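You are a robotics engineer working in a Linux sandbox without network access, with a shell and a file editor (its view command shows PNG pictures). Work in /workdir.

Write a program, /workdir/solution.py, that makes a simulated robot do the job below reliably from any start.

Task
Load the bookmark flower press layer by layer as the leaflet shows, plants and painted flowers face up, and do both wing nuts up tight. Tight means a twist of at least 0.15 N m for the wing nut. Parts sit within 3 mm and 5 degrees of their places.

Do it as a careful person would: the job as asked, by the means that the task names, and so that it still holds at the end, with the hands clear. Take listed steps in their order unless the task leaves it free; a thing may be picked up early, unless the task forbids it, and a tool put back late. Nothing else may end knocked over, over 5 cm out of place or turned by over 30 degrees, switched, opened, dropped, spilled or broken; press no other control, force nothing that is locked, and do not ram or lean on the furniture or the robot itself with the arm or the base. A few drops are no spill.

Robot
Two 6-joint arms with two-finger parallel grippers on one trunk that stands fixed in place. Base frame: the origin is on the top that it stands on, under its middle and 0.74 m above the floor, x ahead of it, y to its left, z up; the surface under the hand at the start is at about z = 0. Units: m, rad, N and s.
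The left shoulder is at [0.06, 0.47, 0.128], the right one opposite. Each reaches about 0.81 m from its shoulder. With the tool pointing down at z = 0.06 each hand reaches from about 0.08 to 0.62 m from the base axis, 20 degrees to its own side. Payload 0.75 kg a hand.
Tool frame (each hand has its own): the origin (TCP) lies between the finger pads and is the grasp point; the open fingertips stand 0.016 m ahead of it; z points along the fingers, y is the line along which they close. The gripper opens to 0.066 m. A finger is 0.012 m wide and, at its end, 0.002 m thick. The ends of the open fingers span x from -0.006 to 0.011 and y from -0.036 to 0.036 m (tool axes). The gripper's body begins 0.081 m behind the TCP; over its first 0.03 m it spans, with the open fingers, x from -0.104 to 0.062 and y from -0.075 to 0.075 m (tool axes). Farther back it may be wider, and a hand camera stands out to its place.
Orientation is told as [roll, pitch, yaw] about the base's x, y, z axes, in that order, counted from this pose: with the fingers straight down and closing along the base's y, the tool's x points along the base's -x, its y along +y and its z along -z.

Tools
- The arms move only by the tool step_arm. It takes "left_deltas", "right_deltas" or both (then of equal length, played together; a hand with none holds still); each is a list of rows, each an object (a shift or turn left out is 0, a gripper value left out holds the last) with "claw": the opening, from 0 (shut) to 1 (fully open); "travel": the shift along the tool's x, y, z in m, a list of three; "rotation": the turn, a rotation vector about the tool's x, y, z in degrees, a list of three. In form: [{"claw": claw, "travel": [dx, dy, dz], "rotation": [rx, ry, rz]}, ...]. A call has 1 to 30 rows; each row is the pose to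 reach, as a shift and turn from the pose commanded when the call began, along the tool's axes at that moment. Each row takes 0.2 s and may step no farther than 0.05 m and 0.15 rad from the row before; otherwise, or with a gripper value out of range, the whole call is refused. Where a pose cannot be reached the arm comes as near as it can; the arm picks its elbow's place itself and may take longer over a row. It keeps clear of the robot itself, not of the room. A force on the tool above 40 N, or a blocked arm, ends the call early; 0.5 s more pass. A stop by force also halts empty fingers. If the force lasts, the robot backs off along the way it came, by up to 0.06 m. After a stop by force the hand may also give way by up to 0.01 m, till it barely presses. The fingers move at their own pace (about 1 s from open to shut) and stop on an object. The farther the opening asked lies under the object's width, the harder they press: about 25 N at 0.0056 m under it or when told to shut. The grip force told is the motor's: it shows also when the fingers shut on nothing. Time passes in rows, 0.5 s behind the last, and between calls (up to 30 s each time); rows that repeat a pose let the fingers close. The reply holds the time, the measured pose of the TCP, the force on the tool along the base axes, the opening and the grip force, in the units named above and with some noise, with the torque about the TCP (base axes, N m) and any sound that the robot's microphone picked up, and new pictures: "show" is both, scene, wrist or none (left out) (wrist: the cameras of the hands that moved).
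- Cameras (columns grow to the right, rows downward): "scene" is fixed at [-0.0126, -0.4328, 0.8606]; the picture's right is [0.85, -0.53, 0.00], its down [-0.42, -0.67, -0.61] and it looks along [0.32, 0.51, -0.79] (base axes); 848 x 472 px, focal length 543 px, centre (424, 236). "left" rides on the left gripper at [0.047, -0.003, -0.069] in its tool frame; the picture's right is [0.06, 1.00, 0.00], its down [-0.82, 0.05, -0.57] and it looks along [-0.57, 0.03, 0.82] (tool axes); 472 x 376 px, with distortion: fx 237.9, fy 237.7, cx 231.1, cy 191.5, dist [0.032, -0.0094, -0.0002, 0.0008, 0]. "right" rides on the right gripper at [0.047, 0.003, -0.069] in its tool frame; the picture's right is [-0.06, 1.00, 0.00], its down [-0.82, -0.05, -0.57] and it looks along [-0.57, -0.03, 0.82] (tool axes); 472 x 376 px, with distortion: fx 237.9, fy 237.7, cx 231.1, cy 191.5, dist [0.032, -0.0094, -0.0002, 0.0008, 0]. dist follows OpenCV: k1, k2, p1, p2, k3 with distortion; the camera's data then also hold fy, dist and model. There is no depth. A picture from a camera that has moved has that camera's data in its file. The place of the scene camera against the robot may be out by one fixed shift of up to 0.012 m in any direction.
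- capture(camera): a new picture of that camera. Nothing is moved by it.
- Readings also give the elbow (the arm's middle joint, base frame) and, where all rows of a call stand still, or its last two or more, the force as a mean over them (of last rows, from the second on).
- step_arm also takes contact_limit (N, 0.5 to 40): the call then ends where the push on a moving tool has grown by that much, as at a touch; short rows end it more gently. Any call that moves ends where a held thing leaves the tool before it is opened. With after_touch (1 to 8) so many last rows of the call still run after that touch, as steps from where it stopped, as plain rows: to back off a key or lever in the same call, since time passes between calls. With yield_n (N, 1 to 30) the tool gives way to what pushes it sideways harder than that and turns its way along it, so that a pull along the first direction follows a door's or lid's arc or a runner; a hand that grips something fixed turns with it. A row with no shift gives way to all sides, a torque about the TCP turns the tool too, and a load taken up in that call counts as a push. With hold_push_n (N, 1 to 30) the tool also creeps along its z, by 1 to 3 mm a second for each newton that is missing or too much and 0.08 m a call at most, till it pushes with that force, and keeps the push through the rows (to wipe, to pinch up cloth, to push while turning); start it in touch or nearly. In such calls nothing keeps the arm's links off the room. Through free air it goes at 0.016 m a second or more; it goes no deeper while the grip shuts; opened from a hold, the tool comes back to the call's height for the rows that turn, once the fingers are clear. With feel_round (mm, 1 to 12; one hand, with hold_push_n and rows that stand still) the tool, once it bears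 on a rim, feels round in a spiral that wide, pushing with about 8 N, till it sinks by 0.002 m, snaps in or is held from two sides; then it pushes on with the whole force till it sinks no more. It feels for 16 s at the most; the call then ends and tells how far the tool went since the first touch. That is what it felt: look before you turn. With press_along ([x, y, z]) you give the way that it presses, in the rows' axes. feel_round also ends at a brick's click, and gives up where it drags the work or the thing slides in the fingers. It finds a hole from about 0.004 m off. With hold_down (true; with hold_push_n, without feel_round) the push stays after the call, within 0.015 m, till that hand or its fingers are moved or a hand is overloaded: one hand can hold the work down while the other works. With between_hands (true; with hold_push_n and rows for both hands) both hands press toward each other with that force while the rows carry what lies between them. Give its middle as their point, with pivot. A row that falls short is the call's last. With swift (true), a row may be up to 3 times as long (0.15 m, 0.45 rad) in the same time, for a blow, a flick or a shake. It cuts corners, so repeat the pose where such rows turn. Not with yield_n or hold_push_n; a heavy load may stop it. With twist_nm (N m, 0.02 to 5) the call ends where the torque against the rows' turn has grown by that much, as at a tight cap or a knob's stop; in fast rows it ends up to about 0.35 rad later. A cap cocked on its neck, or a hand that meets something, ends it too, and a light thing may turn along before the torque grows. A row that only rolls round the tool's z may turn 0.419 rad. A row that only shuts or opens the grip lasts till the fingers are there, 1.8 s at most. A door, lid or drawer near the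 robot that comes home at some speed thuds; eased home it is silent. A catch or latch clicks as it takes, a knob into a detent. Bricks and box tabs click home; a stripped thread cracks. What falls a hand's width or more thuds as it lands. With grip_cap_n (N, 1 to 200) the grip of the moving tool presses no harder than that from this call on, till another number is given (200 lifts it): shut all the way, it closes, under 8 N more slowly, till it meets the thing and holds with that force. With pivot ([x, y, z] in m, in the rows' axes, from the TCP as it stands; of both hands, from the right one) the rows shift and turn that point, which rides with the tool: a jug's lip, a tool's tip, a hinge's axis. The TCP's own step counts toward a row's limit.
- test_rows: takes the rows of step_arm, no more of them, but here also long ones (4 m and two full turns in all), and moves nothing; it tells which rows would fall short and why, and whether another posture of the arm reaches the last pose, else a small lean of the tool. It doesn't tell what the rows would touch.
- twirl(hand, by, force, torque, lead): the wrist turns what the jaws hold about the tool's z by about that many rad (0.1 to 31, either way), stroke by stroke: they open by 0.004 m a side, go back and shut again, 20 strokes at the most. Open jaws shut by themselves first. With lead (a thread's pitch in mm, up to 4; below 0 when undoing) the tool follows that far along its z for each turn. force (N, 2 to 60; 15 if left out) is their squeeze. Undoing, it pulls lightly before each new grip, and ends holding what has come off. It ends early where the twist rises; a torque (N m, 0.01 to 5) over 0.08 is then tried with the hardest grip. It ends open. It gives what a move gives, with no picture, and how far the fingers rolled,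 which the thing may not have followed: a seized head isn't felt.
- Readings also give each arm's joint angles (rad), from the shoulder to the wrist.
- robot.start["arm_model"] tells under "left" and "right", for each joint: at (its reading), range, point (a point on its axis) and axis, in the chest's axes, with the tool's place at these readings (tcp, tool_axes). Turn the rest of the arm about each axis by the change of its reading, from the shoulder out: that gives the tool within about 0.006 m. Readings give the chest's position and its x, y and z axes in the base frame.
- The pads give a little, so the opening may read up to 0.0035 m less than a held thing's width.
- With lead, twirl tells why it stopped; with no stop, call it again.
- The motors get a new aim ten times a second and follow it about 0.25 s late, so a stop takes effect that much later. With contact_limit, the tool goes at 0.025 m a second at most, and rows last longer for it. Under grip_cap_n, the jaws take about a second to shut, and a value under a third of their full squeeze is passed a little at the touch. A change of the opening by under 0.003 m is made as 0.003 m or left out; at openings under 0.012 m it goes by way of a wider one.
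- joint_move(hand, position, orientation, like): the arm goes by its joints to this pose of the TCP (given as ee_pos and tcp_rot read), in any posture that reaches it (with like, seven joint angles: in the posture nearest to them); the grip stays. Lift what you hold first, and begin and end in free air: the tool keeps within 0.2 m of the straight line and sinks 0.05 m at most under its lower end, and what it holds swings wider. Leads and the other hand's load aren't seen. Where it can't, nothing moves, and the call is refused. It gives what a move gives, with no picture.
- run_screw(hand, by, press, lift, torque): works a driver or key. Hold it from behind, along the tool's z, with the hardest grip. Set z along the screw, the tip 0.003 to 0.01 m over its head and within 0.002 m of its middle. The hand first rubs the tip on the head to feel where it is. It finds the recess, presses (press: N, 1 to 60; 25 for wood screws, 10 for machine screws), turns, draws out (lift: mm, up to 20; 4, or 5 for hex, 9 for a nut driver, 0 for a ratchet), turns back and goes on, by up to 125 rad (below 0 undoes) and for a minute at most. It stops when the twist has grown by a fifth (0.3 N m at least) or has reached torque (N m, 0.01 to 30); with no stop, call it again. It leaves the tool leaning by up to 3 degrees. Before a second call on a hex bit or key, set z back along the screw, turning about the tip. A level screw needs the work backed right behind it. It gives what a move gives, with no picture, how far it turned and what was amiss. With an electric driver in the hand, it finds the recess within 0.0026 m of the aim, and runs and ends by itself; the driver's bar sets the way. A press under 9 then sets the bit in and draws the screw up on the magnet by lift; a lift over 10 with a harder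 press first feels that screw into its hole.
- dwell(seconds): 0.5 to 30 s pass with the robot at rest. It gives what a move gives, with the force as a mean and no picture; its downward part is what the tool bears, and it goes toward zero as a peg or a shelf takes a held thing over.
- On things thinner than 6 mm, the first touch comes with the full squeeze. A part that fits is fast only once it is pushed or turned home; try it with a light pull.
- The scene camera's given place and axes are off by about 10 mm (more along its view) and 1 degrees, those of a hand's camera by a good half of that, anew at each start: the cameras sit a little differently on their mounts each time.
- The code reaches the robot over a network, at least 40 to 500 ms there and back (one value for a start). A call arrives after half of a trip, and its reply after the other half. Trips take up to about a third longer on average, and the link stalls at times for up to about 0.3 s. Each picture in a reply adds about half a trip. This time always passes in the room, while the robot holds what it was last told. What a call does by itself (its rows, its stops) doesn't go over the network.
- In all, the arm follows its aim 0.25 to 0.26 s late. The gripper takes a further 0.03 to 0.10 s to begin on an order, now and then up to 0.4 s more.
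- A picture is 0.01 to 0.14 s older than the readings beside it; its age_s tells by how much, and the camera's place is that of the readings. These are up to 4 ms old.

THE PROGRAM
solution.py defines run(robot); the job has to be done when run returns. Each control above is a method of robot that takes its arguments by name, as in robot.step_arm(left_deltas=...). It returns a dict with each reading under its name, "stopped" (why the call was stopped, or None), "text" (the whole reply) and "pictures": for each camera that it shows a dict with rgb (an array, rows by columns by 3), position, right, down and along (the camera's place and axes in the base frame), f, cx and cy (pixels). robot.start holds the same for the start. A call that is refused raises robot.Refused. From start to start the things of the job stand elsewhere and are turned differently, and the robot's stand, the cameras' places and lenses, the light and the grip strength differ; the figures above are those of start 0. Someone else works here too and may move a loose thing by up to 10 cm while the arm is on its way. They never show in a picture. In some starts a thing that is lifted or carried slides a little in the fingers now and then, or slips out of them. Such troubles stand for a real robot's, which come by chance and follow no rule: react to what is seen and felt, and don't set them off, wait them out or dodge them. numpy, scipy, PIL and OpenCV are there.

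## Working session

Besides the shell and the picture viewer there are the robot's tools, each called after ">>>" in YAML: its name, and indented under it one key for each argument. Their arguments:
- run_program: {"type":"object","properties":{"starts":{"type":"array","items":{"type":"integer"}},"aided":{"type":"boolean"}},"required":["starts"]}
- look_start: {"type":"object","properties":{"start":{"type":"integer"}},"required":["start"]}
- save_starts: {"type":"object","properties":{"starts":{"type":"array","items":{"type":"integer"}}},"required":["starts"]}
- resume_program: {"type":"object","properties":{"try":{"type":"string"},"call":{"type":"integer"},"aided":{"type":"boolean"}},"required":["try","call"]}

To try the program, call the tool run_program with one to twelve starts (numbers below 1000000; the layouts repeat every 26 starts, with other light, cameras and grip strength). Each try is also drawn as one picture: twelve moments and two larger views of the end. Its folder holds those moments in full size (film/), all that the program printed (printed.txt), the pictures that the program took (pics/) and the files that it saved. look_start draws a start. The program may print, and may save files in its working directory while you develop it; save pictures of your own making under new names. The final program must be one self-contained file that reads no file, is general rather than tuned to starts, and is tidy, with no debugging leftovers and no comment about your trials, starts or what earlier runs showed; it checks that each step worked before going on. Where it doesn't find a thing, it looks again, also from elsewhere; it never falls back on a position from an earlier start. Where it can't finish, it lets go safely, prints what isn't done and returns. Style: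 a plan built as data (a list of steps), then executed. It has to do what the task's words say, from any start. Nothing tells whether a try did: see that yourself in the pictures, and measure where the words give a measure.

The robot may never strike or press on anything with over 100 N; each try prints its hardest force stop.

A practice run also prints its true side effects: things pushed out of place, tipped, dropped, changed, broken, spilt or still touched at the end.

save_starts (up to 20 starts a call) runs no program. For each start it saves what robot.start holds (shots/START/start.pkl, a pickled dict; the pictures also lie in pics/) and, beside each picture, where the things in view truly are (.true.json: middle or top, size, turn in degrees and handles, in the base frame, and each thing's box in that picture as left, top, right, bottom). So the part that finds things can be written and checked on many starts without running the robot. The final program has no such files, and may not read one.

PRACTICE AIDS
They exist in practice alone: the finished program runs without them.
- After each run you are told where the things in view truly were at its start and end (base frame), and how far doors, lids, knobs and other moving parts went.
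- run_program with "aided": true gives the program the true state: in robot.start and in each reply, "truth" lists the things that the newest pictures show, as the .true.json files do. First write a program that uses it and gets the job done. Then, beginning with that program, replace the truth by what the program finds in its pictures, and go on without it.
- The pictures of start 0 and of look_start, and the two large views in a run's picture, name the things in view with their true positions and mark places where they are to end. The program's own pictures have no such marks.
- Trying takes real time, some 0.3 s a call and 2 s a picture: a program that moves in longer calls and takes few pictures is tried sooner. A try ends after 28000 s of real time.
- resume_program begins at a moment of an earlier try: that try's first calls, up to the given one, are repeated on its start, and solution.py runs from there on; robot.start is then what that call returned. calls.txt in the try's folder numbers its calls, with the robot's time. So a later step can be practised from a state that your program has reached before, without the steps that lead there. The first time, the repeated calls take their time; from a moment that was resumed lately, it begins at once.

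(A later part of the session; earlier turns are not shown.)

```bash
cd /workdir; cat src/m_job.py
```

```text
# ---------------------------------------------------------------- the workplace

class Grasp:
    """A way to take a part: by which arm, with the tool where, and how wide the fingers open and close.

    Without a width, the part may come to sit in the fingers anyhow. Grounded fingertips touch what it lies on.
    """

    def __init__(self, arm, tool, part_pose, width, opening, cost=0.0, grounded=False):
        self.arm, self.tool, self.width, self.opening = arm, tool, width, opening
        self.cost, self.grounded = cost, grounded
        self.held = inverse(tool) @ part_pose

    @property
    def holds(self):
        return abs(self.arm.gap - self.width + 0.001) < 0.0035 if self.width else self.arm.gap > 0.0015


class Bench:
    """What is known of the things on the table, and looking for them."""

    FIRST_LOOKS = [((0.24, 0.27, 0.22), -0.3), ((0.3, 0.24, 0.25), -0.4), ((0.24, 0.33, 0.2), -0.15)]
    BEARING_LOOKS = [((-0.13, 0.22, 0.22), -0.3), ((-0.13, 0.27, 0.2), -0.2), ((-0.08, 0.2, 0.25), -0.4)]
    SEARCH_LOOKS = [((-0.04, 0.13, 0.17), -1.57, -0.1), ((-0.13, 0.27, 0.22), 0.0, -0.3),
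                    ((-0.19, 0.12, 0.2), -1.57, -0.35), ((-0.17, 0.1, 0.2), 0.0, -0.3),
                    ((-0.01, 0.33, 0.2), -1.57, -0.2), ((0.05, 0.12, 0.2), -1.57, -0.3),
                    ((-0.17, 0.3, 0.2), -1.57, -0.3), ((-0.02, 0.24, 0.22), 0.0, -0.3)]

    def __init__(self, robot):
        self.rig = Rig(robot)
        self.arms = list(self.rig.arms.values())
        self.parts = []
        self.mirages = []
        self.press = None
        self.stack = []
        self.washers = set()
        self.nuts = {}
        self.busy = set()
        self.carried = self.brought = None
        self.missed = []
        self.retrying = False

    @property
    def stack_top(self):
        return BASE_TOP + sum(SHAPES[kind].height for kind in self.stack)

    @property
    def top_layer(self):
        return self.stack[-1] if self.stack else 'base'

    def bolt(self, end):
        """The tip of the bolt at the left (1) or right (-1) end of the press."""
        return apply(self.press, [end * HOLE_SPAN / 2, 0, BOLT_TOP - BASE_TOP])

    def own_arm(self, end):
        return next(arm for arm in self.arms if arm.side == end)

    def find_mat(self):
        """Tells each arm roughly where the mat lies, from places that are given by the readings alone."""
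        for arm in sorted(self.arms, key=lambda a: -a.side * a.told[1, 3]):
            for (x, y, z), lean in self.FIRST_LOOKS:
                arm.reset_to(tool_at((x, y * arm.side, z), 0.0, lean))
                if arm.calibrate(self.rig.call('capture', camera=arm.hand), 200):
                    break
            else:
                raise Trouble(f'the {arm.hand} camera does not make out the mat')

    def take_bearings(self, arm):
        """Seats an arm afresh, from a place where its camera sees much of the mat's grid and rim."""
        for (x, y, z), lean in self.BEARING_LOOKS:
            reply = arm.over_to(tool_at((x, y * arm.side, z), 0.0, lean), look=False, show=True, hold=2, claw=FULL_GAP)
            if arm.calibrate(reply, 600):
                break
        self.note(arm.look(reply))

    # ------------------------------------------------------------ sharing the space

    def rest(self, arm):
        arm.over_to(tool_at((-0.08, 0.36 * arm.side, 0.19), 0.0), look=False)
        self.busy.discard(arm)

    def use(self, arm):
        """Sends the other arm out of the way."""
        for other in self.arms:
            if other is not arm and (other in self.busy or abs(other.pose[1, 3]) < 0.33):
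                self.rest(other)
        self.busy.add(arm)

    def press_block(self):
        """The base with what lies on it, but for the last two millimetres, which things on it may reach down to."""
        return Block(self.press, (*-BASE.half, -BASE_TOP), (*BASE.half, self.stack_top - BASE_TOP - 0.002))

    def over_press(self, points, margin):
        return (np.abs(apply(inverse(self.press), points)[..., :2]) < BASE.half + margin).all(-1)

    def headroom(self, points):
        """How far the points stay over the table, the mat and the press."""
        floor = np.where(on_mat(points, 0.002), MAT_TOP, 0.0)
        if self.press is not None:
            floor[self.over_press(points, 0.001)] = self.stack_top
        return float((points[:, 2] - floor).min())

    def blocks(self, arm, without=None):
        """The things to keep clear of."""
        blocks = [LEAFLET, Block(arm.place, (-0.047, -0.047, 0), (0.047, 0.047, 0.06)),
                  Block(arm.place, (-0.022, -0.022, 0), (0.022, 0.022, 1.0))]
        if self.press is not None and without != 'press':
            blocks.append(self.press_block())
            for end in (-1, 1):
                top = np.array([0.017, 0.017, 0.015] if end in self.nuts else [0.004, 0.004, 0.001])
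                blocks.append(Block(frame(None, self.bolt(end)), (*-top[:2], -BOLT_TOP), top))
        return blocks + [Block(part.pose, *part.shape.box) for part in self.parts if part is not without]

    def clearance(self, arm, tool, gap, without=None):
        points = arm.hull(tool, gap)
        return min(block.distance(points) for block in self.blocks(arm, without))

    def strain(self, arm, tool, gap, without=None):
        """What it costs to have the tool at a pose: nothing in easy reach and in the clear, endless if impossible."""
        slack = arm.slack(tool)
        if slack < 0.08 or arm.slack(raised(tool, max(tool[2, 3], TRAVEL_HEIGHT + 0.01))) < 0.03:
            return np.inf
        room = min(self.clearance(arm, tool, gap, without), apply(tool, BODY)[:, 2].min() - RAIL_TOP)
        return 3 * max(0.0, 0.4 - slack) + 150 * max(0.0, 0.005 - room) if room > 0.001 else np.inf

    def misgivings(self, tool):
        """What it costs to try a grasp or a look like one that has missed."""
        return sum(1.0 for pose in self.missed if (np.abs(difference(tool, pose)) < [0.008] * 3 + [0.15] * 3).all())

    # ------------------------------------------------------------ keeping track of things

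    def loose(self, part):
        """Whether a sighting is of a loose part, not of the leaflet, the press, its painting or what is on a bolt."""
        place, eye = part.pose[:3, 3], part.view.pose[:3, 3]
        if LEAFLET.distance(np.linspace(place, eye, 60)) < 0.005 or np.linalg.norm(place - eye) > 0.42:
            return False
        if self.press is None:
            return True
        if any(np.linalg.norm((part.middle - mirage)[:2]) < 0.015 for mirage in self.mirages):
            return False
        sight = np.linspace(2 * place - eye, eye, 400)
        if part.shape in (WASHER, NUT):
            taken = self.washers if part.shape is WASHER else self.nuts
            seats = [np.r_[self.bolt(end)[:2], self.stack_top + 0.004] for end in taken]
        else:
            square = abs(wrap(yaw_of(part.pose) - yaw_of(self.press), np.pi)) < 0.1 and place[2] < BOLT_TOP - 0.002
            seats = [np.r_[self.press[:2, 3], self.stack_top]] * int(square)
        if any(np.linalg.norm(sight - seat, axis=1).min() < 0.009 for seat in seats):
            return False
        return self.press_block().distance(np.linspace(part.middle, eye, 60)) > 0

    def without_nuts(self, view):
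        """The picture with the nuts that are on their bolts blotted out."""
        view = view.copy()
        for nut in self.nuts.values():
            NUT.hide(view, nut.pose, 5)
        return view

    def note(self, view, kind=None):
        """Takes in the parts that a picture shows, in place of what was known of those spots."""
        view = self.without_nuts(view)
        if kind == 'wing nut':
            finders = [find_nuts]
        elif kind == 'washer':
            finders = [find_leaning_washers if self.retrying else find_washers]
        else:
            finders = [find_leaning_slabs if self.retrying else find_slabs, find_washers]
        seen = [part for finder in finders for part in finder(view, (MAT_TOP + RAIL_TOP) / 2)]
        if self.press is None:
            self.press = next(find_presses(view, self.top_layer, self.stack_top), None)
        elif self.retrying:
            seen += [part for finder in finders for part in finder(view, BOARD_TOP)
                     if self.over_press(part.middle, 0.02)]
        seen = distinct([part for part in seen if self.loose(part)])
        self.parts = seen + [old for old in self.parts if self.loose(old) and
                             all(np.linalg.norm((old.middle - new.middle)[:2]) > 0.015 for new in seen)]
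        trace('noted', [(p.kind, np.round(p.pose[:3, 3] * 1e3).tolist()) for p in seen])
        return seen

    def search(self, found, what):
        """Looks round with both hands till found() holds."""
        for (x, y, z), heading, lean in self.SEARCH_LOOKS:
            for arm in sorted(self.arms, key=lambda a: a not in self.busy):
                target = tool_at((x, y * arm.side, z), heading * arm.side, lean)
                if found():
                    return
                if arm.slack(target) > 0.1 and self.clearance(arm, target, FULL_GAP) > 0.01:
                    self.use(arm)
                    self.note(arm.over_to(target, claw=FULL_GAP), what)
        if not found():
            raise Trouble(f'no {what} is to be seen')

    def known(self, kind):
        self.search(lambda: any(part.kind == kind for part in self.parts), kind)
        return [part for part in self.parts if part.kind == kind]

    def find_press(self):
        self.search(lambda: self.press is not None, 'press')

    def see_press(self, view):
        """Measures the press anew by its top layer and its bolts; tells whether it was made out."""
        view = self.without_nuts(view)
        shape = THREADED_BOARD if self.washers else SHAPES[self.top_layer]
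        known = raised(self.press, self.stack_top)
        top, top_share, _ = fit_outline([view], shape, known, ON_MAT * [0.5, 0.5, 1, 1, 1, 0.4], (8, 4, 2))
        if top_share < 0.6:
            wider = fit_outline([view], shape, known, ON_MAT, (24, 16, 8, 4, 2))
            top, top_share = max((top, top_share), wider[:2], key=lambda fit: fit[1])
        guess = flat_frame(*top[:2, 3], BASE_TOP, yaw_of(top))
        stayed = np.abs(apply(guess, BASE.holes) - apply(self.press, BASE.holes)).max() < 0.003
        near, far = (3, 2, 1.5, 1.5), (7, 5, 3, 2, 1.5, 1.5)
        starts = [(guess, near), (guess, far)] + [(self.press, near)] * int(stayed)
        bolts, spread = Bolts(self.stack_top, self.washers), ON_MAT * [0.12, 0.12, 1, 1, 1, 0.12]
        fits = [fit_outline([view], bolts, start, spread, reaches) for start, reaches in starts]
        press, share, _ = max(fits, key=lambda fit: fit[1])
        trace('press', top[:2, 3] * 1e3, '%.2f' % top_share, press[:2, 3] * 1e3, '%.2f %.2f' % (np.degrees(yaw_of(press)), share), ['%.2f' % fit[1] for fit in fits])
        if top_share < 0.4 or (share < 0.4 and not stayed and not self.nuts):
            return False
        self.press = press if share >= 0.4 else guess if self.nuts else self.press
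        for end, nut in self.nuts.items():
            nut.pose = frame(nut.pose[:3, :3], np.r_[self.bolt(end)[:2], nut.pose[2, 3]])
        return True

    def look_at_press(self, end=0):
        """A picture of the press from nearby, in which it is made out; searches where it has gone."""
        for attempt in range(6):
            self.find_press()
            sides = [end] if end else [-1, 1]
            looks = [(arm, tool_at(self.press[:3, 3] * [1, 1, 0] + [0, 0.045 * side, 0.14 + 0.01 * attempt],
                                   -side * heading, -0.15))
                     for side in sides for arm in self.arms for heading in ((1.57, 0.8), (0.8, 0.0))[attempt % 2]]
            arm, tool = min(looks, key=lambda look: self.strain(*look, FULL_GAP) + 0.1 * (look[0] not in self.busy))
            self.use(arm)
            view = arm.over_to(tool, claw=FULL_GAP)
            if self.see_press(view):
                return view
            if attempt % 2:
                self.press = None
                self.note(view)
        raise Trouble('the press is not to be made out')

    def take_stock(self, kind, end):
        """After a mishap: forgets where the loose parts lay, and gives a new picture of the press."""
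        self.parts, self.mirages = [], []
        view = self.look_at_press(end)
        self.note(view, kind)
        return view


# ---------------------------------------------------------------- layers and washers

class Loader(Bench):
    """Puts the flat parts over the bolts."""

    GRIP = {STRIP: 12, BOARD: 25, WASHER: 25}
    ENTRY = 0.005

    def seat(self, arm, shape, end, bottom):
        """The pose of a flat part over the bolts, with its underside at this height."""
        if shape is not WASHER:
            return raised(self.press, bottom + shape.height) @ flat_frame(0, 0, 0, (arm.side > 0) * np.pi)
        return flat_frame(*self.bolt(end)[:2], bottom + shape.height, -arm.side * np.pi / 4)

    def grasps(self, part, end):
        """The ways to take a flat part that let an arm both fetch it and put it over the bolts."""
        shape = part.shape
        if shape is WASHER and part.pose[2, 2] < 0.96:
            x, y, z = part.pose[:3, 2]
            uphill = flat_frame(*part.pose[:3, 3], np.arctan2(-y, -x)) @ frame(turn([0, -np.arccos(z), 0]))
            ways = [(uphill, 0.0025, 0.0), (uphill @ flat_frame(0, 0, 0, np.pi), -0.0025, 0.0)]
            depth, opening = 0.003, 0.028
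        elif shape is WASHER:
            level = frame(turn(np.cross([0, 0, 1.0], part.pose[:3, 2])), part.pose[:3, 3])
            ways = [(level @ flat_frame(0, 0, 0, yaw), 0.0, 0.1 * abs(yaw))
                    for yaw in np.radians([0, 30, -30, 60, -60, 90, -90])]
            depth, opening = 0.005, 0.03
        else:
            offsets = (0.062, 0.075, 0.03) if shape is STRIP else (0.045, 0.062, 0.03, 0.08)
            ways = [(part.pose @ flat_frame(0, 0, 0, yaw), offset, 0.15 * rank)
                    for yaw in (0, np.pi) for rank, offset in enumerate(offsets)]
            depth, opening = 0.009, FULL_GAP
        view = part.view.copy()
        shape.hide(view, part.pose, 2)
        for (pose, offset, cost), lean, arm in itertools.product(ways, (0.0, 0.2, 0.35), self.arms):
            tool = pose @ tool_at((-offset, 0, -depth), 0.0, lean) @ frame(None, (-0.003, 0, -TIP))
            tips = apply(tool, finger_points(opening, [0]))
            lift = max(0.0, 0.0008 - self.headroom(tips))
            tool = shifted(tool, [0, 0, lift])
            grasp = Grasp(arm, tool, pose, 2 * shape.half[1], opening, grounded=lift > 0.002)
            low, high = (self.seat(arm, shape, end, z) @ inverse(grasp.held) for z in (self.stack_top, 0.1))
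            swing = abs(wrap(yaw_of(low) - yaw_of(tool)))
            cost += lean + 0.1 * (arm not in self.busy) + 0.5 * (arm.side == -end) + max(0.0, swing - 1.2)
            cost += self.misgivings(tool)
            if not self.over_press(pose[:3, 3], 0.0):
                spots = apply(tool, finger_points(opening + 0.002, [0]))[:, :2]
                cost += 1 + 4 * sum(cluttered(view, np.insert(spots, 2, z, 1)) for z in (pose[2, 3] - 0.003, RAIL_TOP))
            yield cost, grasp, (tool, shifted(tool, [0, 0, 0.08]), low, high)

    def best_grasp(self, part, options):
        """The cheapest of the options whose poses are in easy reach and clear of other things."""
        best = None
        for cost, grasp, poses in sorted(options, key=lambda option: option[0]):
            if best is not None and cost >= best.cost:
                break
            slack = 1.0
            for pose in poses:
                slack = min(slack, grasp.arm.slack(pose)) if slack > 0.08 else slack
            room = self.clearance(grasp.arm, grasp.tool, grasp.opening, part) if slack > 0.08 else 0.0
            grasp.cost = cost + 3 * max(0.0, 0.4 - slack) + 150 * max(0.0, 0.005 - room)
            if room > 0.001 and (best is None or grasp.cost < best.cost):
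                best = grasp
        return best

    def go_over(self, kind, end):
        """Brings a hand over a part of this kind, checks that it is still there, and gives the grasp for it."""
        for _ in range(8):
            choices = [(self.best_grasp(part, self.grasps(part, end)), part) for part in self.known(kind)]
            choices = [choice for choice in choices if choice[0] is not None]
            if not choices:
                raise Trouble(f'the {kind} lies where no hand can take it')
            grasp, part = min(choices, key=lambda c: c[0].cost - end * c[1].pose[1, 3])
            arm = grasp.arm
            self.use(arm)
            self.parts.remove(part)
            view = arm.over_to(shifted(grasp.tool, [0, 0, 0.08]), claw=grasp.opening)
            seen = [new for new in self.note(view, kind)
                    if new.kind == kind and np.linalg.norm((new.pose - part.pose)[:3, 3]) < 0.012]
            if seen and seen[0].pose[2, 2] < 0.96:
                seen[0].pose, _ = fit_leaning([part.view, view], part.shape, seen[0].pose)
            grasp = seen and self.best_grasp(seen[0], [o for o in self.grasps(seen[0], end) if o[1].arm is arm])
            if not grasp:
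                continue
            pose = grasp.tool @ grasp.held
            closer = arm.over_to(shifted(grasp.tool, [0, 0, 0.024]))
            found, _ = fit_leaning([view, closer], part.shape, pose)
            if angle_between(found[:3, 2], pose[:3, 2]) > 0.2:
                seen[0].pose = found
            elif fit_outline([closer], part.shape, found, ON_MAT, (5, 2))[1] > 0.5:
                if part.shape is WASHER:
                    found = frame(turn(np.cross(pose[:3, 2], found[:3, 2])) @ pose[:3, :3], found[:3, 3])
                pose = found
                grasp.tool = pose @ inverse(grasp.held)
                trace('grasp', kind, arm.hand, pose[:3, 3] * 1e3, np.degrees(yaw_of(pose)), 'held', grasp.held[:3, 3] * 1e3, 'cost %.2f' % grasp.cost)
                self.parts.remove(seen[0])
                return grasp
        raise Trouble(f'the {kind} is not where it was seen')

    def close_on(self, grasp, force):
        """Lowers the open fingers round a part and shuts them."""
        arm, pose = grasp.arm, grasp.tool @ grasp.held
        tips = finger_points(grasp.opening, [0])[[1, 7]]
        level = apply(grasp.tool, tips)[:, 2].mean()

        def above():
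            return apply(arm.pose, tips)[:, 2].mean() - level

        self.missed.append(grasp.tool)
        arm.settle(shifted(grasp.tool, [0, 0, 0.02]), tips, (0.0015, 0.004, 0.04))
        arm.go(shifted(grasp.tool, [0, 0, 0.001]), pace=0.006)
        if above() < 0.006:
            arm.settle(grasp.tool, tips, (0.001, 0.0008, 0.04), tries=6)
        if 0.0012 < above() < 0.006:
            arm.dip(tips, level, 1)
        if above() > 0.0025:
            raise Trouble('the fingers do not get down round the part')
        if grasp.grounded:
            arm.bear_down(0.028)
        arm.grip(0.0, grip_cap_n=force)
        trace('gripped', arm.gap, 'off', difference(arm.pose, grasp.tool) * 1e3)
        grasp.held = inverse(arm.pose) @ pose
        if not grasp.holds:
            raise Trouble('the fingers did not close on the part')
        self.missed.pop()

    def see_held(self, grasp, shape, view):
        """Measures anew how a part sits in the fingers, since it may have slid."""
        if not grasp.holds:
            raise Trouble('the part has slipped out of the fingers')
        held, share = fit_held(view, shape, grasp.held)
        trace('held', difference(held, grasp.held) * 1e3, '%.2f' % share)
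        if share < 0.5:
            if grasp.width:
                raise Trouble('the part in the fingers is not to be made out')
            return 0.0
        moved = np.abs(apply(held, shape.holes) - apply(grasp.held, shape.holes)).max()
        grasp.held = held
        return moved

    def thread(self, grasp, shape, end):
        """Lowers a held part till the bolts are in its holes."""
        arm = grasp.arm

        def tool(bottom):
            return self.seat(arm, shape, end, bottom) @ inverse(grasp.held)

        for _ in range(6):
            if shape is WASHER and abs(grasp.held[0, 2]) > 0.55:
                raise Trouble('the washer has tipped in the fingers')
            aside = [0, 0, 0.03] if shape is WASHER else [-0.06, 0, 0.012]
            view = arm.over_to(shifted(tool(BOLT_TOP + 0.01), aside))
            self.see_held(grasp, shape, view)
            shape.hide(view, view.tool @ grasp.held)
            if not self.see_press(view):
                raise Trouble('the press is not where it was')
            arm.go(shifted(tool(BOLT_TOP + 0.01), [0, 0, aside[2]]))
            self.see_held(grasp, shape, arm.go_and_look(tool(BOLT_TOP + 0.007), pace=0.008))
            for _ in range(3):
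                mouths = apply(grasp.held, shape.mouths())
                arm.settle(tool(BOLT_TOP - 0.001), mouths, (0.0005, 0.0015, 0.035), above=0.005)
                if self.see_held(grasp, shape, arm.look()) < 0.0006:
                    break
            arm.dip(mouths, BOLT_TOP - self.ENTRY, 1 if shape is WASHER else 3)
            self.see_held(grasp, shape, arm.look())
            errors = apply(arm.pose @ grasp.held, shape.mouths()) - apply(tool(BOLT_TOP) @ grasp.held, shape.mouths())
            trace('entry', errors.ravel() * 1e3, 'pitch %.2f' % grasp.held[0, 2], arm.force)
            if errors[:, 2].max() < -0.0018 and np.linalg.norm(errors[:, :2], axis=1).max() < 0.0045:
                return
            arm.rise(arm.pose[2, 3] + 0.012, pace=0.004)
        raise Trouble('the holes do not go over the bolts')

    def lower(self, grasp, shape):
        """Slides a layer down the bolts till the fingers all but touch the stack."""
        arm = grasp.arm
        entered = self.seat(arm, shape, 0, BOLT_TOP) @ inverse(grasp.held)
        lowest = min(apply(entered, finger_points(grasp.width, [0]))[:, 2].min(), BOLT_TOP)
        final = shifted(entered, [0, 0, self.stack_top + 0.0015 - lowest])
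        way = arm.pose[2, 3] - final[2, 3]
        for left in np.linspace(way, 0, int(np.ceil(way / 0.013)) + 1)[1:]:
            arm.go(shifted(final, [0, 0, left]), pace=0.003)
            trace('lower', difference(arm.pose, final) * 1e3, arm.force)

    def push_home(self, end, heading):
        """Strokes down, with a fingertip on each side of the bolt, a washer that hangs on it; gives a new picture."""
        arm = self.own_arm(end)

        def tool(height):
            return tool_at((*self.bolt(end)[:2], height), heading) @ frame(None, (-0.003, 0, -TIP))

        self.use(arm)
        arm.over_to(tool(BOLT_TOP + 0.015), claw=0.013)
        arm.settle(tool(BOLT_TOP + 0.012), limits=(0.001, 0.003, 0.05), tries=8)
        arm.go(tool(self.stack_top + WASHER.height + 0.001), pace=0.002)
        trace('pushed home', difference(arm.pose, tool(self.stack_top + WASHER.height)) * 1e3, arm.force)
        arm.grip(0.032)
        return arm.go_and_look(tool(TRAVEL_HEIGHT - TIP), pace=0.015)

    def put_back(self, grasp):
        """Lays a held part down where it was taken from."""
        grasp.arm.over_to(shifted(grasp.tool, [0, 0, 0.02]), look=False)
        grasp.arm.go(shifted(grasp.tool, [0, 0, 0.001]), pace=0.004)

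    def lies_in_place(self, view, kind, end):
        """Whether a picture shows the part flat on the stack, round the bolts."""
        shape = SHAPES[kind]
        wanted = self.seat(self.arms[0], shape, end, self.stack_top)
        pose, share, _ = fit_outline([view], shape, wanted, ON_MAT * [0.1, 0.1, 1, 1, 1, 0.1], (4, 3, 2, 1.5))
        errors = apply(pose, shape.holes) - apply(wanted, shape.holes)
        trace('in place?', errors.ravel() * 1e3, '%.2f' % share, shape is WASHER or (slab_kind(view, pose), is_grained(view, pose)))
        if np.abs(errors).max() > 0.0035:
            return False
        if shape is WASHER:
            return share > 0.5
        return share > 0.35 and slab_kind(view, pose) == kind and not (kind == 'card' and is_grained(view, pose))

    def count_in(self, view, kind, end):
        """Counts a part as done if it lies in its place, a washer also after some help; tells whether it does."""
        headings = [np.pi / 4, -np.pi / 4] if kind == 'washer' else []
        while not self.lies_in_place(view, kind, end):
            if not headings or any(self.over_press(part.middle, 0.0) for part in self.note(view, kind)):
                return False
            view = self.push_home(end, headings.pop())
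        if kind == 'washer':
            self.washers.add(end)
        else:
            self.stack.append(kind)
        self.see_press(view)
        return True

    def lay(self, kind, end):
        """Puts a layer over both bolts, or a washer over the bolt at this end."""
        if self.retrying and self.count_in(self.take_stock(kind, end), kind, end):
            return
        shape = SHAPES[kind]
        self.find_press()
        grasp = self.go_over(kind, end)
        arm = grasp.arm
        self.close_on(grasp, self.GRIP[shape])
        self.carried = grasp
        self.see_held(grasp, shape, arm.go_and_look(shifted(arm.pose, [0, 0, 0.025]), pace=0.008))
        self.thread(grasp, shape, end)
        self.carried = None
        if shape is not WASHER:
            self.lower(grasp, shape)
        arm.grip(grasp.opening)
        view = arm.go_and_look(raised(arm.pose, TRAVEL_HEIGHT), pace=0.015)
        if not self.count_in(view, kind, end):
            raise Trouble(f'the {kind} does not lie in its place')
```

```bash
cd /workdir; cat src/z_main.py src/w_debug.py dev.py seg.py; cat src/b_view.py
```

```text
# ---------------------------------------------------------------- the job

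RIGHT, BOTH, LEFT = -1, 0, 1
BOLTS = {RIGHT: 'the right bolt', BOTH: 'both bolts', LEFT: 'the left bolt'}

PLAN = [
    ('lay', 'card', BOTH),
    ('lay', 'pansy sheet', BOTH),
    ('lay', 'blotter', BOTH),
    ('lay', 'card', BOTH),
    ('lay', 'fern sheet', BOTH),
    ('lay', 'blotter', BOTH),
    ('lay', 'top board', BOTH),
    ('lay', 'washer', RIGHT),
    ('lay', 'washer', LEFT),
    ('fasten', 'wing nut', RIGHT),
    ('fasten', 'wing nut', LEFT),
]

MISHAPS = (Trouble, ValueError, cv2.error)


class Job(Fastener):
    """Carries the steps out, and takes a step up again after a mishap."""

    TRIES = 10

    def free_hands(self):
        """Puts down what is still held, then opens the hands and lifts them."""
        grasp, self.carried = self.carried, None
        if grasp is not None and grasp.holds:
            self.put_back(grasp)
        self.let_go()

    def get_ready(self):
        self.find_mat()
        for arm in self.arms:
            self.take_bearings(arm)

    def carry_out(self, action, kind, end):
        self.missed = []
        for attempt in range(self.TRIES):
            try:
                self.retrying = attempt > 0
                if self.retrying:
                    self.free_hands()
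                for arm in self.arms:
                    if arm.lost or attempt % 4 == 3:
                        self.use(arm)
                        self.take_bearings(arm)
                getattr(self, action)(kind, end)
                return
            except MISHAPS as trouble:
                trace('TROUBLE', trouble, '' if isinstance(trouble, Trouble) else __import__('traceback').format_exc())
                show_truth('')
                print(f'Trouble with the {kind}: {trouble}.')
        raise Trouble(f'the {kind} did not go into its place')

    def finish(self):
        """Leaves the hands open and clear of the work."""
        self.free_hands()
        for arm in self.arms:
            if arm.mount is not None:
                self.rest(arm)


def run(robot):
    job, steps = Job(robot), list(PLAN)
    try:
        job.get_ready()
        while steps:
            trace('=== STEP', steps[0])
            job.carry_out(*steps[0])
            show_truth('press', steps[0][1])
            steps.pop(0)
            save_state(job, len(PLAN) - len(steps))
        print('The press is loaded and both wing nuts are tight.')
    except MISHAPS as trouble:
        print(f'Stopped: {trouble}. Not done:')
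        for action, kind, end in steps:
            print(f'- {action} the {kind} on {BOLTS[end]}')
    try:
        job.finish()
    except MISHAPS as trouble:
        print(f'The hands may not be clear: {trouble}.')

import os
import pickle

DEBUG = {'calls': 0, 'log': None, 'views': 0, 'time': 0}


def trace(*words, view=None):
    if DEBUG.get('offline'):
        return
    if DEBUG['log'] is None:
        DEBUG['log'] = open('trace.txt', 'w', buffering=1)
        os.makedirs('views', exist_ok=True)
    text = ' '.join(np.array2string(w, precision=1 if np.abs(w).max() > 0.9 else 3, suppress_small=True, max_line_width=300)
                    if isinstance(w, np.ndarray) and w.size else str(w) for w in words)
    if view is not None:
        DEBUG['views'] += 1
        view.number = DEBUG['views']
        state = dict(view.__dict__, rgb=view.rgb.astype(np.uint8), hidden=np.packbits(view.hidden))
        pickle.dump(state, open('views/%03d.pkl' % DEBUG['views'], 'wb'))
        text = 'v%d ' % DEBUG['views'] + text
    DEBUG['log'].write('c%d t%.0f %s\n' % (DEBUG['calls'], DEBUG['time'], text))


def record(control, arguments, reply):
    DEBUG['calls'] += 1
    DEBUG['time'] = reply.get('time', 0)
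    if 'truth' in reply:
        DEBUG['truth'] = reply['truth']
    plain = ('_ee_pos', '_tcp_rot', '_contact_force', '_torque', '_finger_gap', '_grip_force', '_joint angles', '_elbow',
             'chest ', 'time:', 'joints allow', 'pictures', '_mean force', 'truth', 'taken')
    extra = [line for line in reply['text'].split('\n') if line and not any(p in line[:30] for p in plain)]
    if extra or reply['stopped']:
        trace('NOTE', control, reply['stopped'], extra)


def show_truth(*names):
    for t in DEBUG.get('truth', []):
        if any(n in t['name'] for n in names):
            trace('   TRUTH', t['name'], t['centre'], t.get('yaw'), t.get('tilt'), {k: v for k, v in t.items() if k not in ('name', 'centre', 'yaw', 'tilt', 'size', 'box', 'foot_top_z')} or '')


class _Saver(pickle.Pickler):
    def persistent_id(self, obj):
        if obj is self.robot:
            return 'robot'
        for name, value in globals().items():
            if value is obj and name.isupper() and not isinstance(obj, (int, float, str, tuple, list, dict, np.ndarray)):
                return name
        if isinstance(obj, type) and globals().get(obj.__name__) is obj and obj.__name__ != 'Rotation':
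            return obj.__name__
        return None


def save_state(job, label):
    with open('state_%s.pkl' % label, 'wb') as file:
        saver = _Saver(file)
        saver.robot = job.rig.robot
        saver.dump((DEBUG['calls'], job))
    trace('STATE', label, 'saved at call', DEBUG['calls'])


def load_state(robot, path):
    class Loader_(pickle.Unpickler):
        def persistent_load(self, name):
            return robot if name == 'robot' else globals()[name]
    DEBUG['calls'], job = Loader_(open(path, 'rb')).load()
    return job


def trace_joints(arm, rows):
    if DEBUG.get('offline'):
        return
    if 'jlog' not in DEBUG:
        DEBUG['jlog'] = open('joints.txt', 'w', buffering=1)
    last = DEBUG.get('last' + arm.hand, (arm.aim, arm.joints))
    DEBUG['last' + arm.hand] = (arm.aim.copy(), arm.joints.copy())
    f = lambda v: ' '.join('%6.1f' % x for x in v * 1e3)
    DEBUG['jlog'].write('c%d %s n%d daim %s | dq %s | lag %s | sag %s | gap %.1f F %s\n' % (DEBUG['calls'], arm.hand[0], len(rows), f(arm.aim - last[0]), f(arm.joints - last[1]), f(arm.aim - arm.joints), f(arm.sag), arm.gap * 1e3, arm.force))
import glob,pickle,json,os
for f in sorted(glob.glob('/workdir/src/[a-w]_*.py')): exec(compile(open(f).read(),f,'exec'))
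np.set_printoptions(precision=4,suppress=True,linewidth=170)
def load(path):
    p=json.load(open(path[:-4]+'.json')); p['rgb']=cv2.imread(path)[...,::-1]; return View(p)
def bgr(v,k=1):
    im=np.ascontiguousarray(v.rgb[...,::-1]).astype(np.uint8)
    return cv2.resize(im,None,fx=k,fy=k,interpolation=cv2.INTER_CUBIC) if k!=1 else im
def dots(im,pts,col=(0,0,255),k=1,r=0):
    for p in np.reshape(pts,(-1,2)):
        if np.abs(p).max()<5000: cv2.circle(im,tuple(np.round((p+.5)*k-.5).astype(int)),r,col,-1)
    return im
def montage(ims,n,path='/workdir/tmp/a.png'):
    ims=list(ims)
    while len(ims)%n: ims.append(ims[0]*0)
    cv2.imwrite(path,np.vstack([np.hstack(ims[i:i+n]) for i in range(0,len(ims),n)]))
def rectify(v,z,x0,x1,y0,y1,res):
    X,Y=np.meshgrid(np.arange(x1,x0,-res),np.arange(y1,y0,-res),indexing='ij')
    px=v.project(np.stack([X,Y,X*0+z],-1)).astype(np.float32)
    return cv2.remap(bgr(v),px[...,0],px[...,1],cv2.INTER_CUBIC)
SPREAD=np.array([.02,.02,.02,.08,.08,.08])
def tool(r,h): return frame(Rotation.from_euler('xyz',r[h+'_tcp_rot']).as_matrix()@TOOL_DOWN,r[h+'_ee_pos'])
MATY={0:.035,20:.035,14:.085,19:.085,22:.085}
def matpose(s): return flat_frame(.375,MATY.get(s%26,-.015),0,0)
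NOM=[(STRIP,flat_frame(x,y,.021,np.pi/2)) for x in(-.1,-.005,.09) for y in(-.255,.255)]+[(BASE,flat_frame(-.015,0,.022,np.pi/2)),(BOARD,flat_frame(.095,0,.02,np.pi/2))]
DEBUG['offline']=True
def vload(run,n):
    s=pickle.load(open(f'{run}/views/{n:03d}.pkl','rb')); v=View.__new__(View); v.__dict__.update(s)
    v.rgb=v.rgb.astype(np.float32); v.hidden=np.unpackbits(v.hidden)[:v.height*v.width].reshape(v.height,v.width).copy(); return v
def lastrun(s=None): return sorted(glob.glob('/workdir/runs/*_start%s'%('*' if s is None else s)))[-1]
def allviews():
    out=[]
    for s in pickle.load(open('/workdir/tmp/V.pkl','rb')):
        v=View.__new__(View); v.__dict__.update(s); v.rgb=v.rgb.astype(np.float32); out.append(v)
    return out
def show(run,ns,k=1.3,n=3):
    ims=[]
    for i in ns:
        im=bgr(vload(run,i),k); cv2.putText(im,str(i),(5,20),0,.7,(0,0,255),2); ims.append(im)
    montage(ims,n)
def crop(v,p,k=4,size=400,poses=(),label=None):
    M=np.array([[k,0,size/2-k*p[0]],[0,k,size/2-k*p[1]]])
    im=cv2.warpAffine(bgr(v),M,(size,size),flags=cv2.INTER_CUBIC)
    for pose,col in zip(poses,((0,0,255),(0,255,0),(255,0,255))):
        for _,px in NUT.outlines(v,pose):
            cv2.polylines(im,[np.round((px*k+M[:,2])*16).astype(np.int32)],True,col,1,cv2.LINE_AA,4)
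    if label is not None: cv2.putText(im,str(label),(5,20),0,.7,(0,0,255),2)
    return im
def tips(run,ns,k=3,size=480,n=4,z=.012):
    run=glob.glob('/workdir/runs/'+run+'*')[0]
    montage([crop(v,v.project(apply(v.tool,[0,0,z])),k,size,label=i) for i in ns for v in [vload(run,i)]],n)
import sys,re,glob
d=glob.glob('/workdir/runs/'+sys.argv[1])[0]; a,b=int(sys.argv[2]),int(sys.argv[3]); skip=sys.argv[4].split(',') if len(sys.argv)>4 else []
last=''
for l in open(d+'/trace.txt'):
    l=l.rstrip(); m=re.match(r'c(\d+) ',l)
    if not m or not a<=int(m.group(1))<=b: continue
    m=re.search(r' (v\d+) look',l)
    if m: last+=m.group(1)+' '; continue
    if any(k in l for k in ['TRUTH','STATE','NOTE']+skip): continue
    print(re.sub(r' +',' ',l)[:170]+(' <'+last if last else '')); last=''


# ---------------------------------------------------------------- pictures

class View:
    """One picture with its lens; pose is the camera's frame (right, down, along) on the mat."""

    def __init__(self, picture, tint=(1.0, 1.0, 1.0)):
        self.rgb = np.minimum(np.asarray(picture['rgb'])[..., :3] / tint, 255 / max(tint)).astype(np.float32)
        self.height, self.width = self.rgb.shape[:2]
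        self.focal = np.array([picture['f'], picture.get('fy', picture['f'])], float)
        self.centre = np.array([picture['cx'], picture['cy']], float) - 0.5
        self.dist = np.array(picture.get('dist', np.zeros(5)), float)
        axes = np.array([picture['right'], picture['down'], picture['along']], float).T
        self.told = frame(Rotation.from_matrix(axes).as_matrix(), picture['position'])
        self.pose = self.told
        self.hidden = np.zeros((self.height, self.width), np.uint8)

    def copy(self):
        twin = copy.copy(self)
        twin.hidden = self.hidden.copy()
        return twin

    def _distort(self, xy):
        k1, k2, p1, p2, k3 = self.dist
        x, y = xy[..., 0], xy[..., 1]
        r2 = np.minimum(x * x + y * y, 2.5)
        gain = 1 + r2 * (k1 + r2 * (k2 + r2 * k3))
        return np.stack([x * gain + 2 * p1 * x * y + p2 * (r2 + 2 * x * x),
                         y * gain + p1 * (r2 + 2 * y * y) + 2 * p2 * x * y], -1)

    def pixels(self, points):
        """Where points given in the camera's frame show."""
        points = np.asarray(points, float)
        return self._distort(points[..., :2] / np.maximum(points[..., 2:], 1e-3)) * self.focal + self.centre

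    def project(self, points):
        return self.pixels(apply(inverse(self.pose), points))

    def rays(self, pixels):
        """Directions in the camera's frame, with a depth of one."""
        seen = (np.asarray(pixels, float) - self.centre) / self.focal
        xy = seen.copy()
        for _ in range(5):
            xy += seen - self._distort(xy)
        return np.concatenate([xy, np.ones_like(xy[..., :1])], -1)

    def on_level(self, pixels, z):
        rays = self.rays(pixels) @ self.pose[:3, :3].T
        return self.pose[:3, 3] + rays * (z - self.pose[2, 3]) / np.minimum(rays[..., 2:], -1e-3)

    def inside(self, pixels, margin=2):
        return ((pixels >= margin) & (pixels <= [self.width - 1 - margin, self.height - 1 - margin])).all(-1)

    def clear(self, pixels):
        """Which pixels lie in the picture and are not hidden."""
        at = np.clip(np.round(pixels), 0, [self.width - 1, self.height - 1]).astype(int)
        return self.inside(pixels) & (self.hidden[at[..., 1], at[..., 0]] == 0)

    def hide(self, outline, margin=3):
        corners = np.round(np.clip(outline, -3000, 3000)).astype(np.int32)
        cv2.fillPoly(self.hidden, [corners], 1)
        cv2.polylines(self.hidden, [corners], True, 1, 2 * margin)


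def sample(image, pixels):
    """Bilinear reading of an image at pixel places of any shape."""
    where = [pixels[..., 1], pixels[..., 0]]
    if image.ndim == 2:
        return ndimage.map_coordinates(image, where, output=np.float32, order=1, mode='nearest')
    return np.stack([sample(image[..., k], pixels) for k in range(image.shape[2])], -1)


def blueness(rgb):
    return (rgb[..., 2] - rgb[..., 0]) / (rgb[..., 2] + rgb[..., 0] + 20.0)


def is_mat(rgb):
    return (blueness(rgb) > 0.2) & (rgb[..., 2] > 1.1 * rgb[..., 1]) & (rgb[..., 1] > 1.15 * rgb[..., 0])


def is_table(rgb):
    return (rgb[..., 1] > 1.07 * rgb[..., 0]) & (rgb[..., 1] > 1.0 * rgb[..., 2]) & (rgb[..., 2] > 0.75 * rgb[..., 1])


def colour_cast(picture):
    """By what factors a camera tints red, green and blue, told by the table's pale green."""
    red, green, blue = np.asarray(picture['rgb'], float)[..., :3].reshape(-1, 3).T
    table = (red > 0.6 * green) & (red < 0.92 * green) & (blue > 0.65 * green) & (blue < 1.03 * green)
    table &= (green > 70) & (green < 250)
    if table.sum() < 2000:
        return np.ones(3)
    ratios = np.median(np.c_[red, green, blue][table] / green[table, None], 0)
    return np.clip(ratios / [0.8, 1.0, 0.88], 0.88, 1.12)


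def line_points(view):
    """Points on the mat's thin pale lines, with the direction across the line at each."""
    image = view.rgb[..., 0] + 0.5 * view.rgb[..., 1]
    dx, dy, dxx, dxy, dyy = (ndimage.gaussian_filter(image, 1.2, order=order)
                             for order in ((0, 1), (1, 0), (0, 2), (1, 1), (2, 0)))
    bend = (dxx + dyy) / 2 - np.hypot((dxx - dyy) / 2, dxy)
    rows, cols = np.nonzero(bend < -1.3)
    at = rows, cols
    angle = 0.5 * np.arctan2(2 * dxy[at], dxx[at] - dyy[at]) + np.pi / 2
    across = np.stack([np.cos(angle), np.sin(angle)], 1)
    offset = -(dx[at] * across[:, 0] + dy[at] * across[:, 1]) / bend[at]
    points = np.stack([cols, rows], 1) + offset[:, None] * across
    keep = (np.abs(offset) < 0.55) & view.inside(points, 4) & (dxx[at] + dyy[at] - bend[at] > 0.4 * bend[at])
    points, across = points[keep], across[keep]
    soft = cv2.GaussianBlur(view.rgb, (0, 0), 0.8)
    one, two = sample(soft, points + 4 * across), sample(soft, points - 4 * across)
    keep = (np.minimum(blueness(one), blueness(two)) > 0.17) & (np.minimum(one[:, 2], two[:, 2]) > 35)
    keep &= np.abs(one[:, 2] - two[:, 2]) < 0.12 * (one[:, 2] + two[:, 2])
    return points[keep], across[keep]
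```

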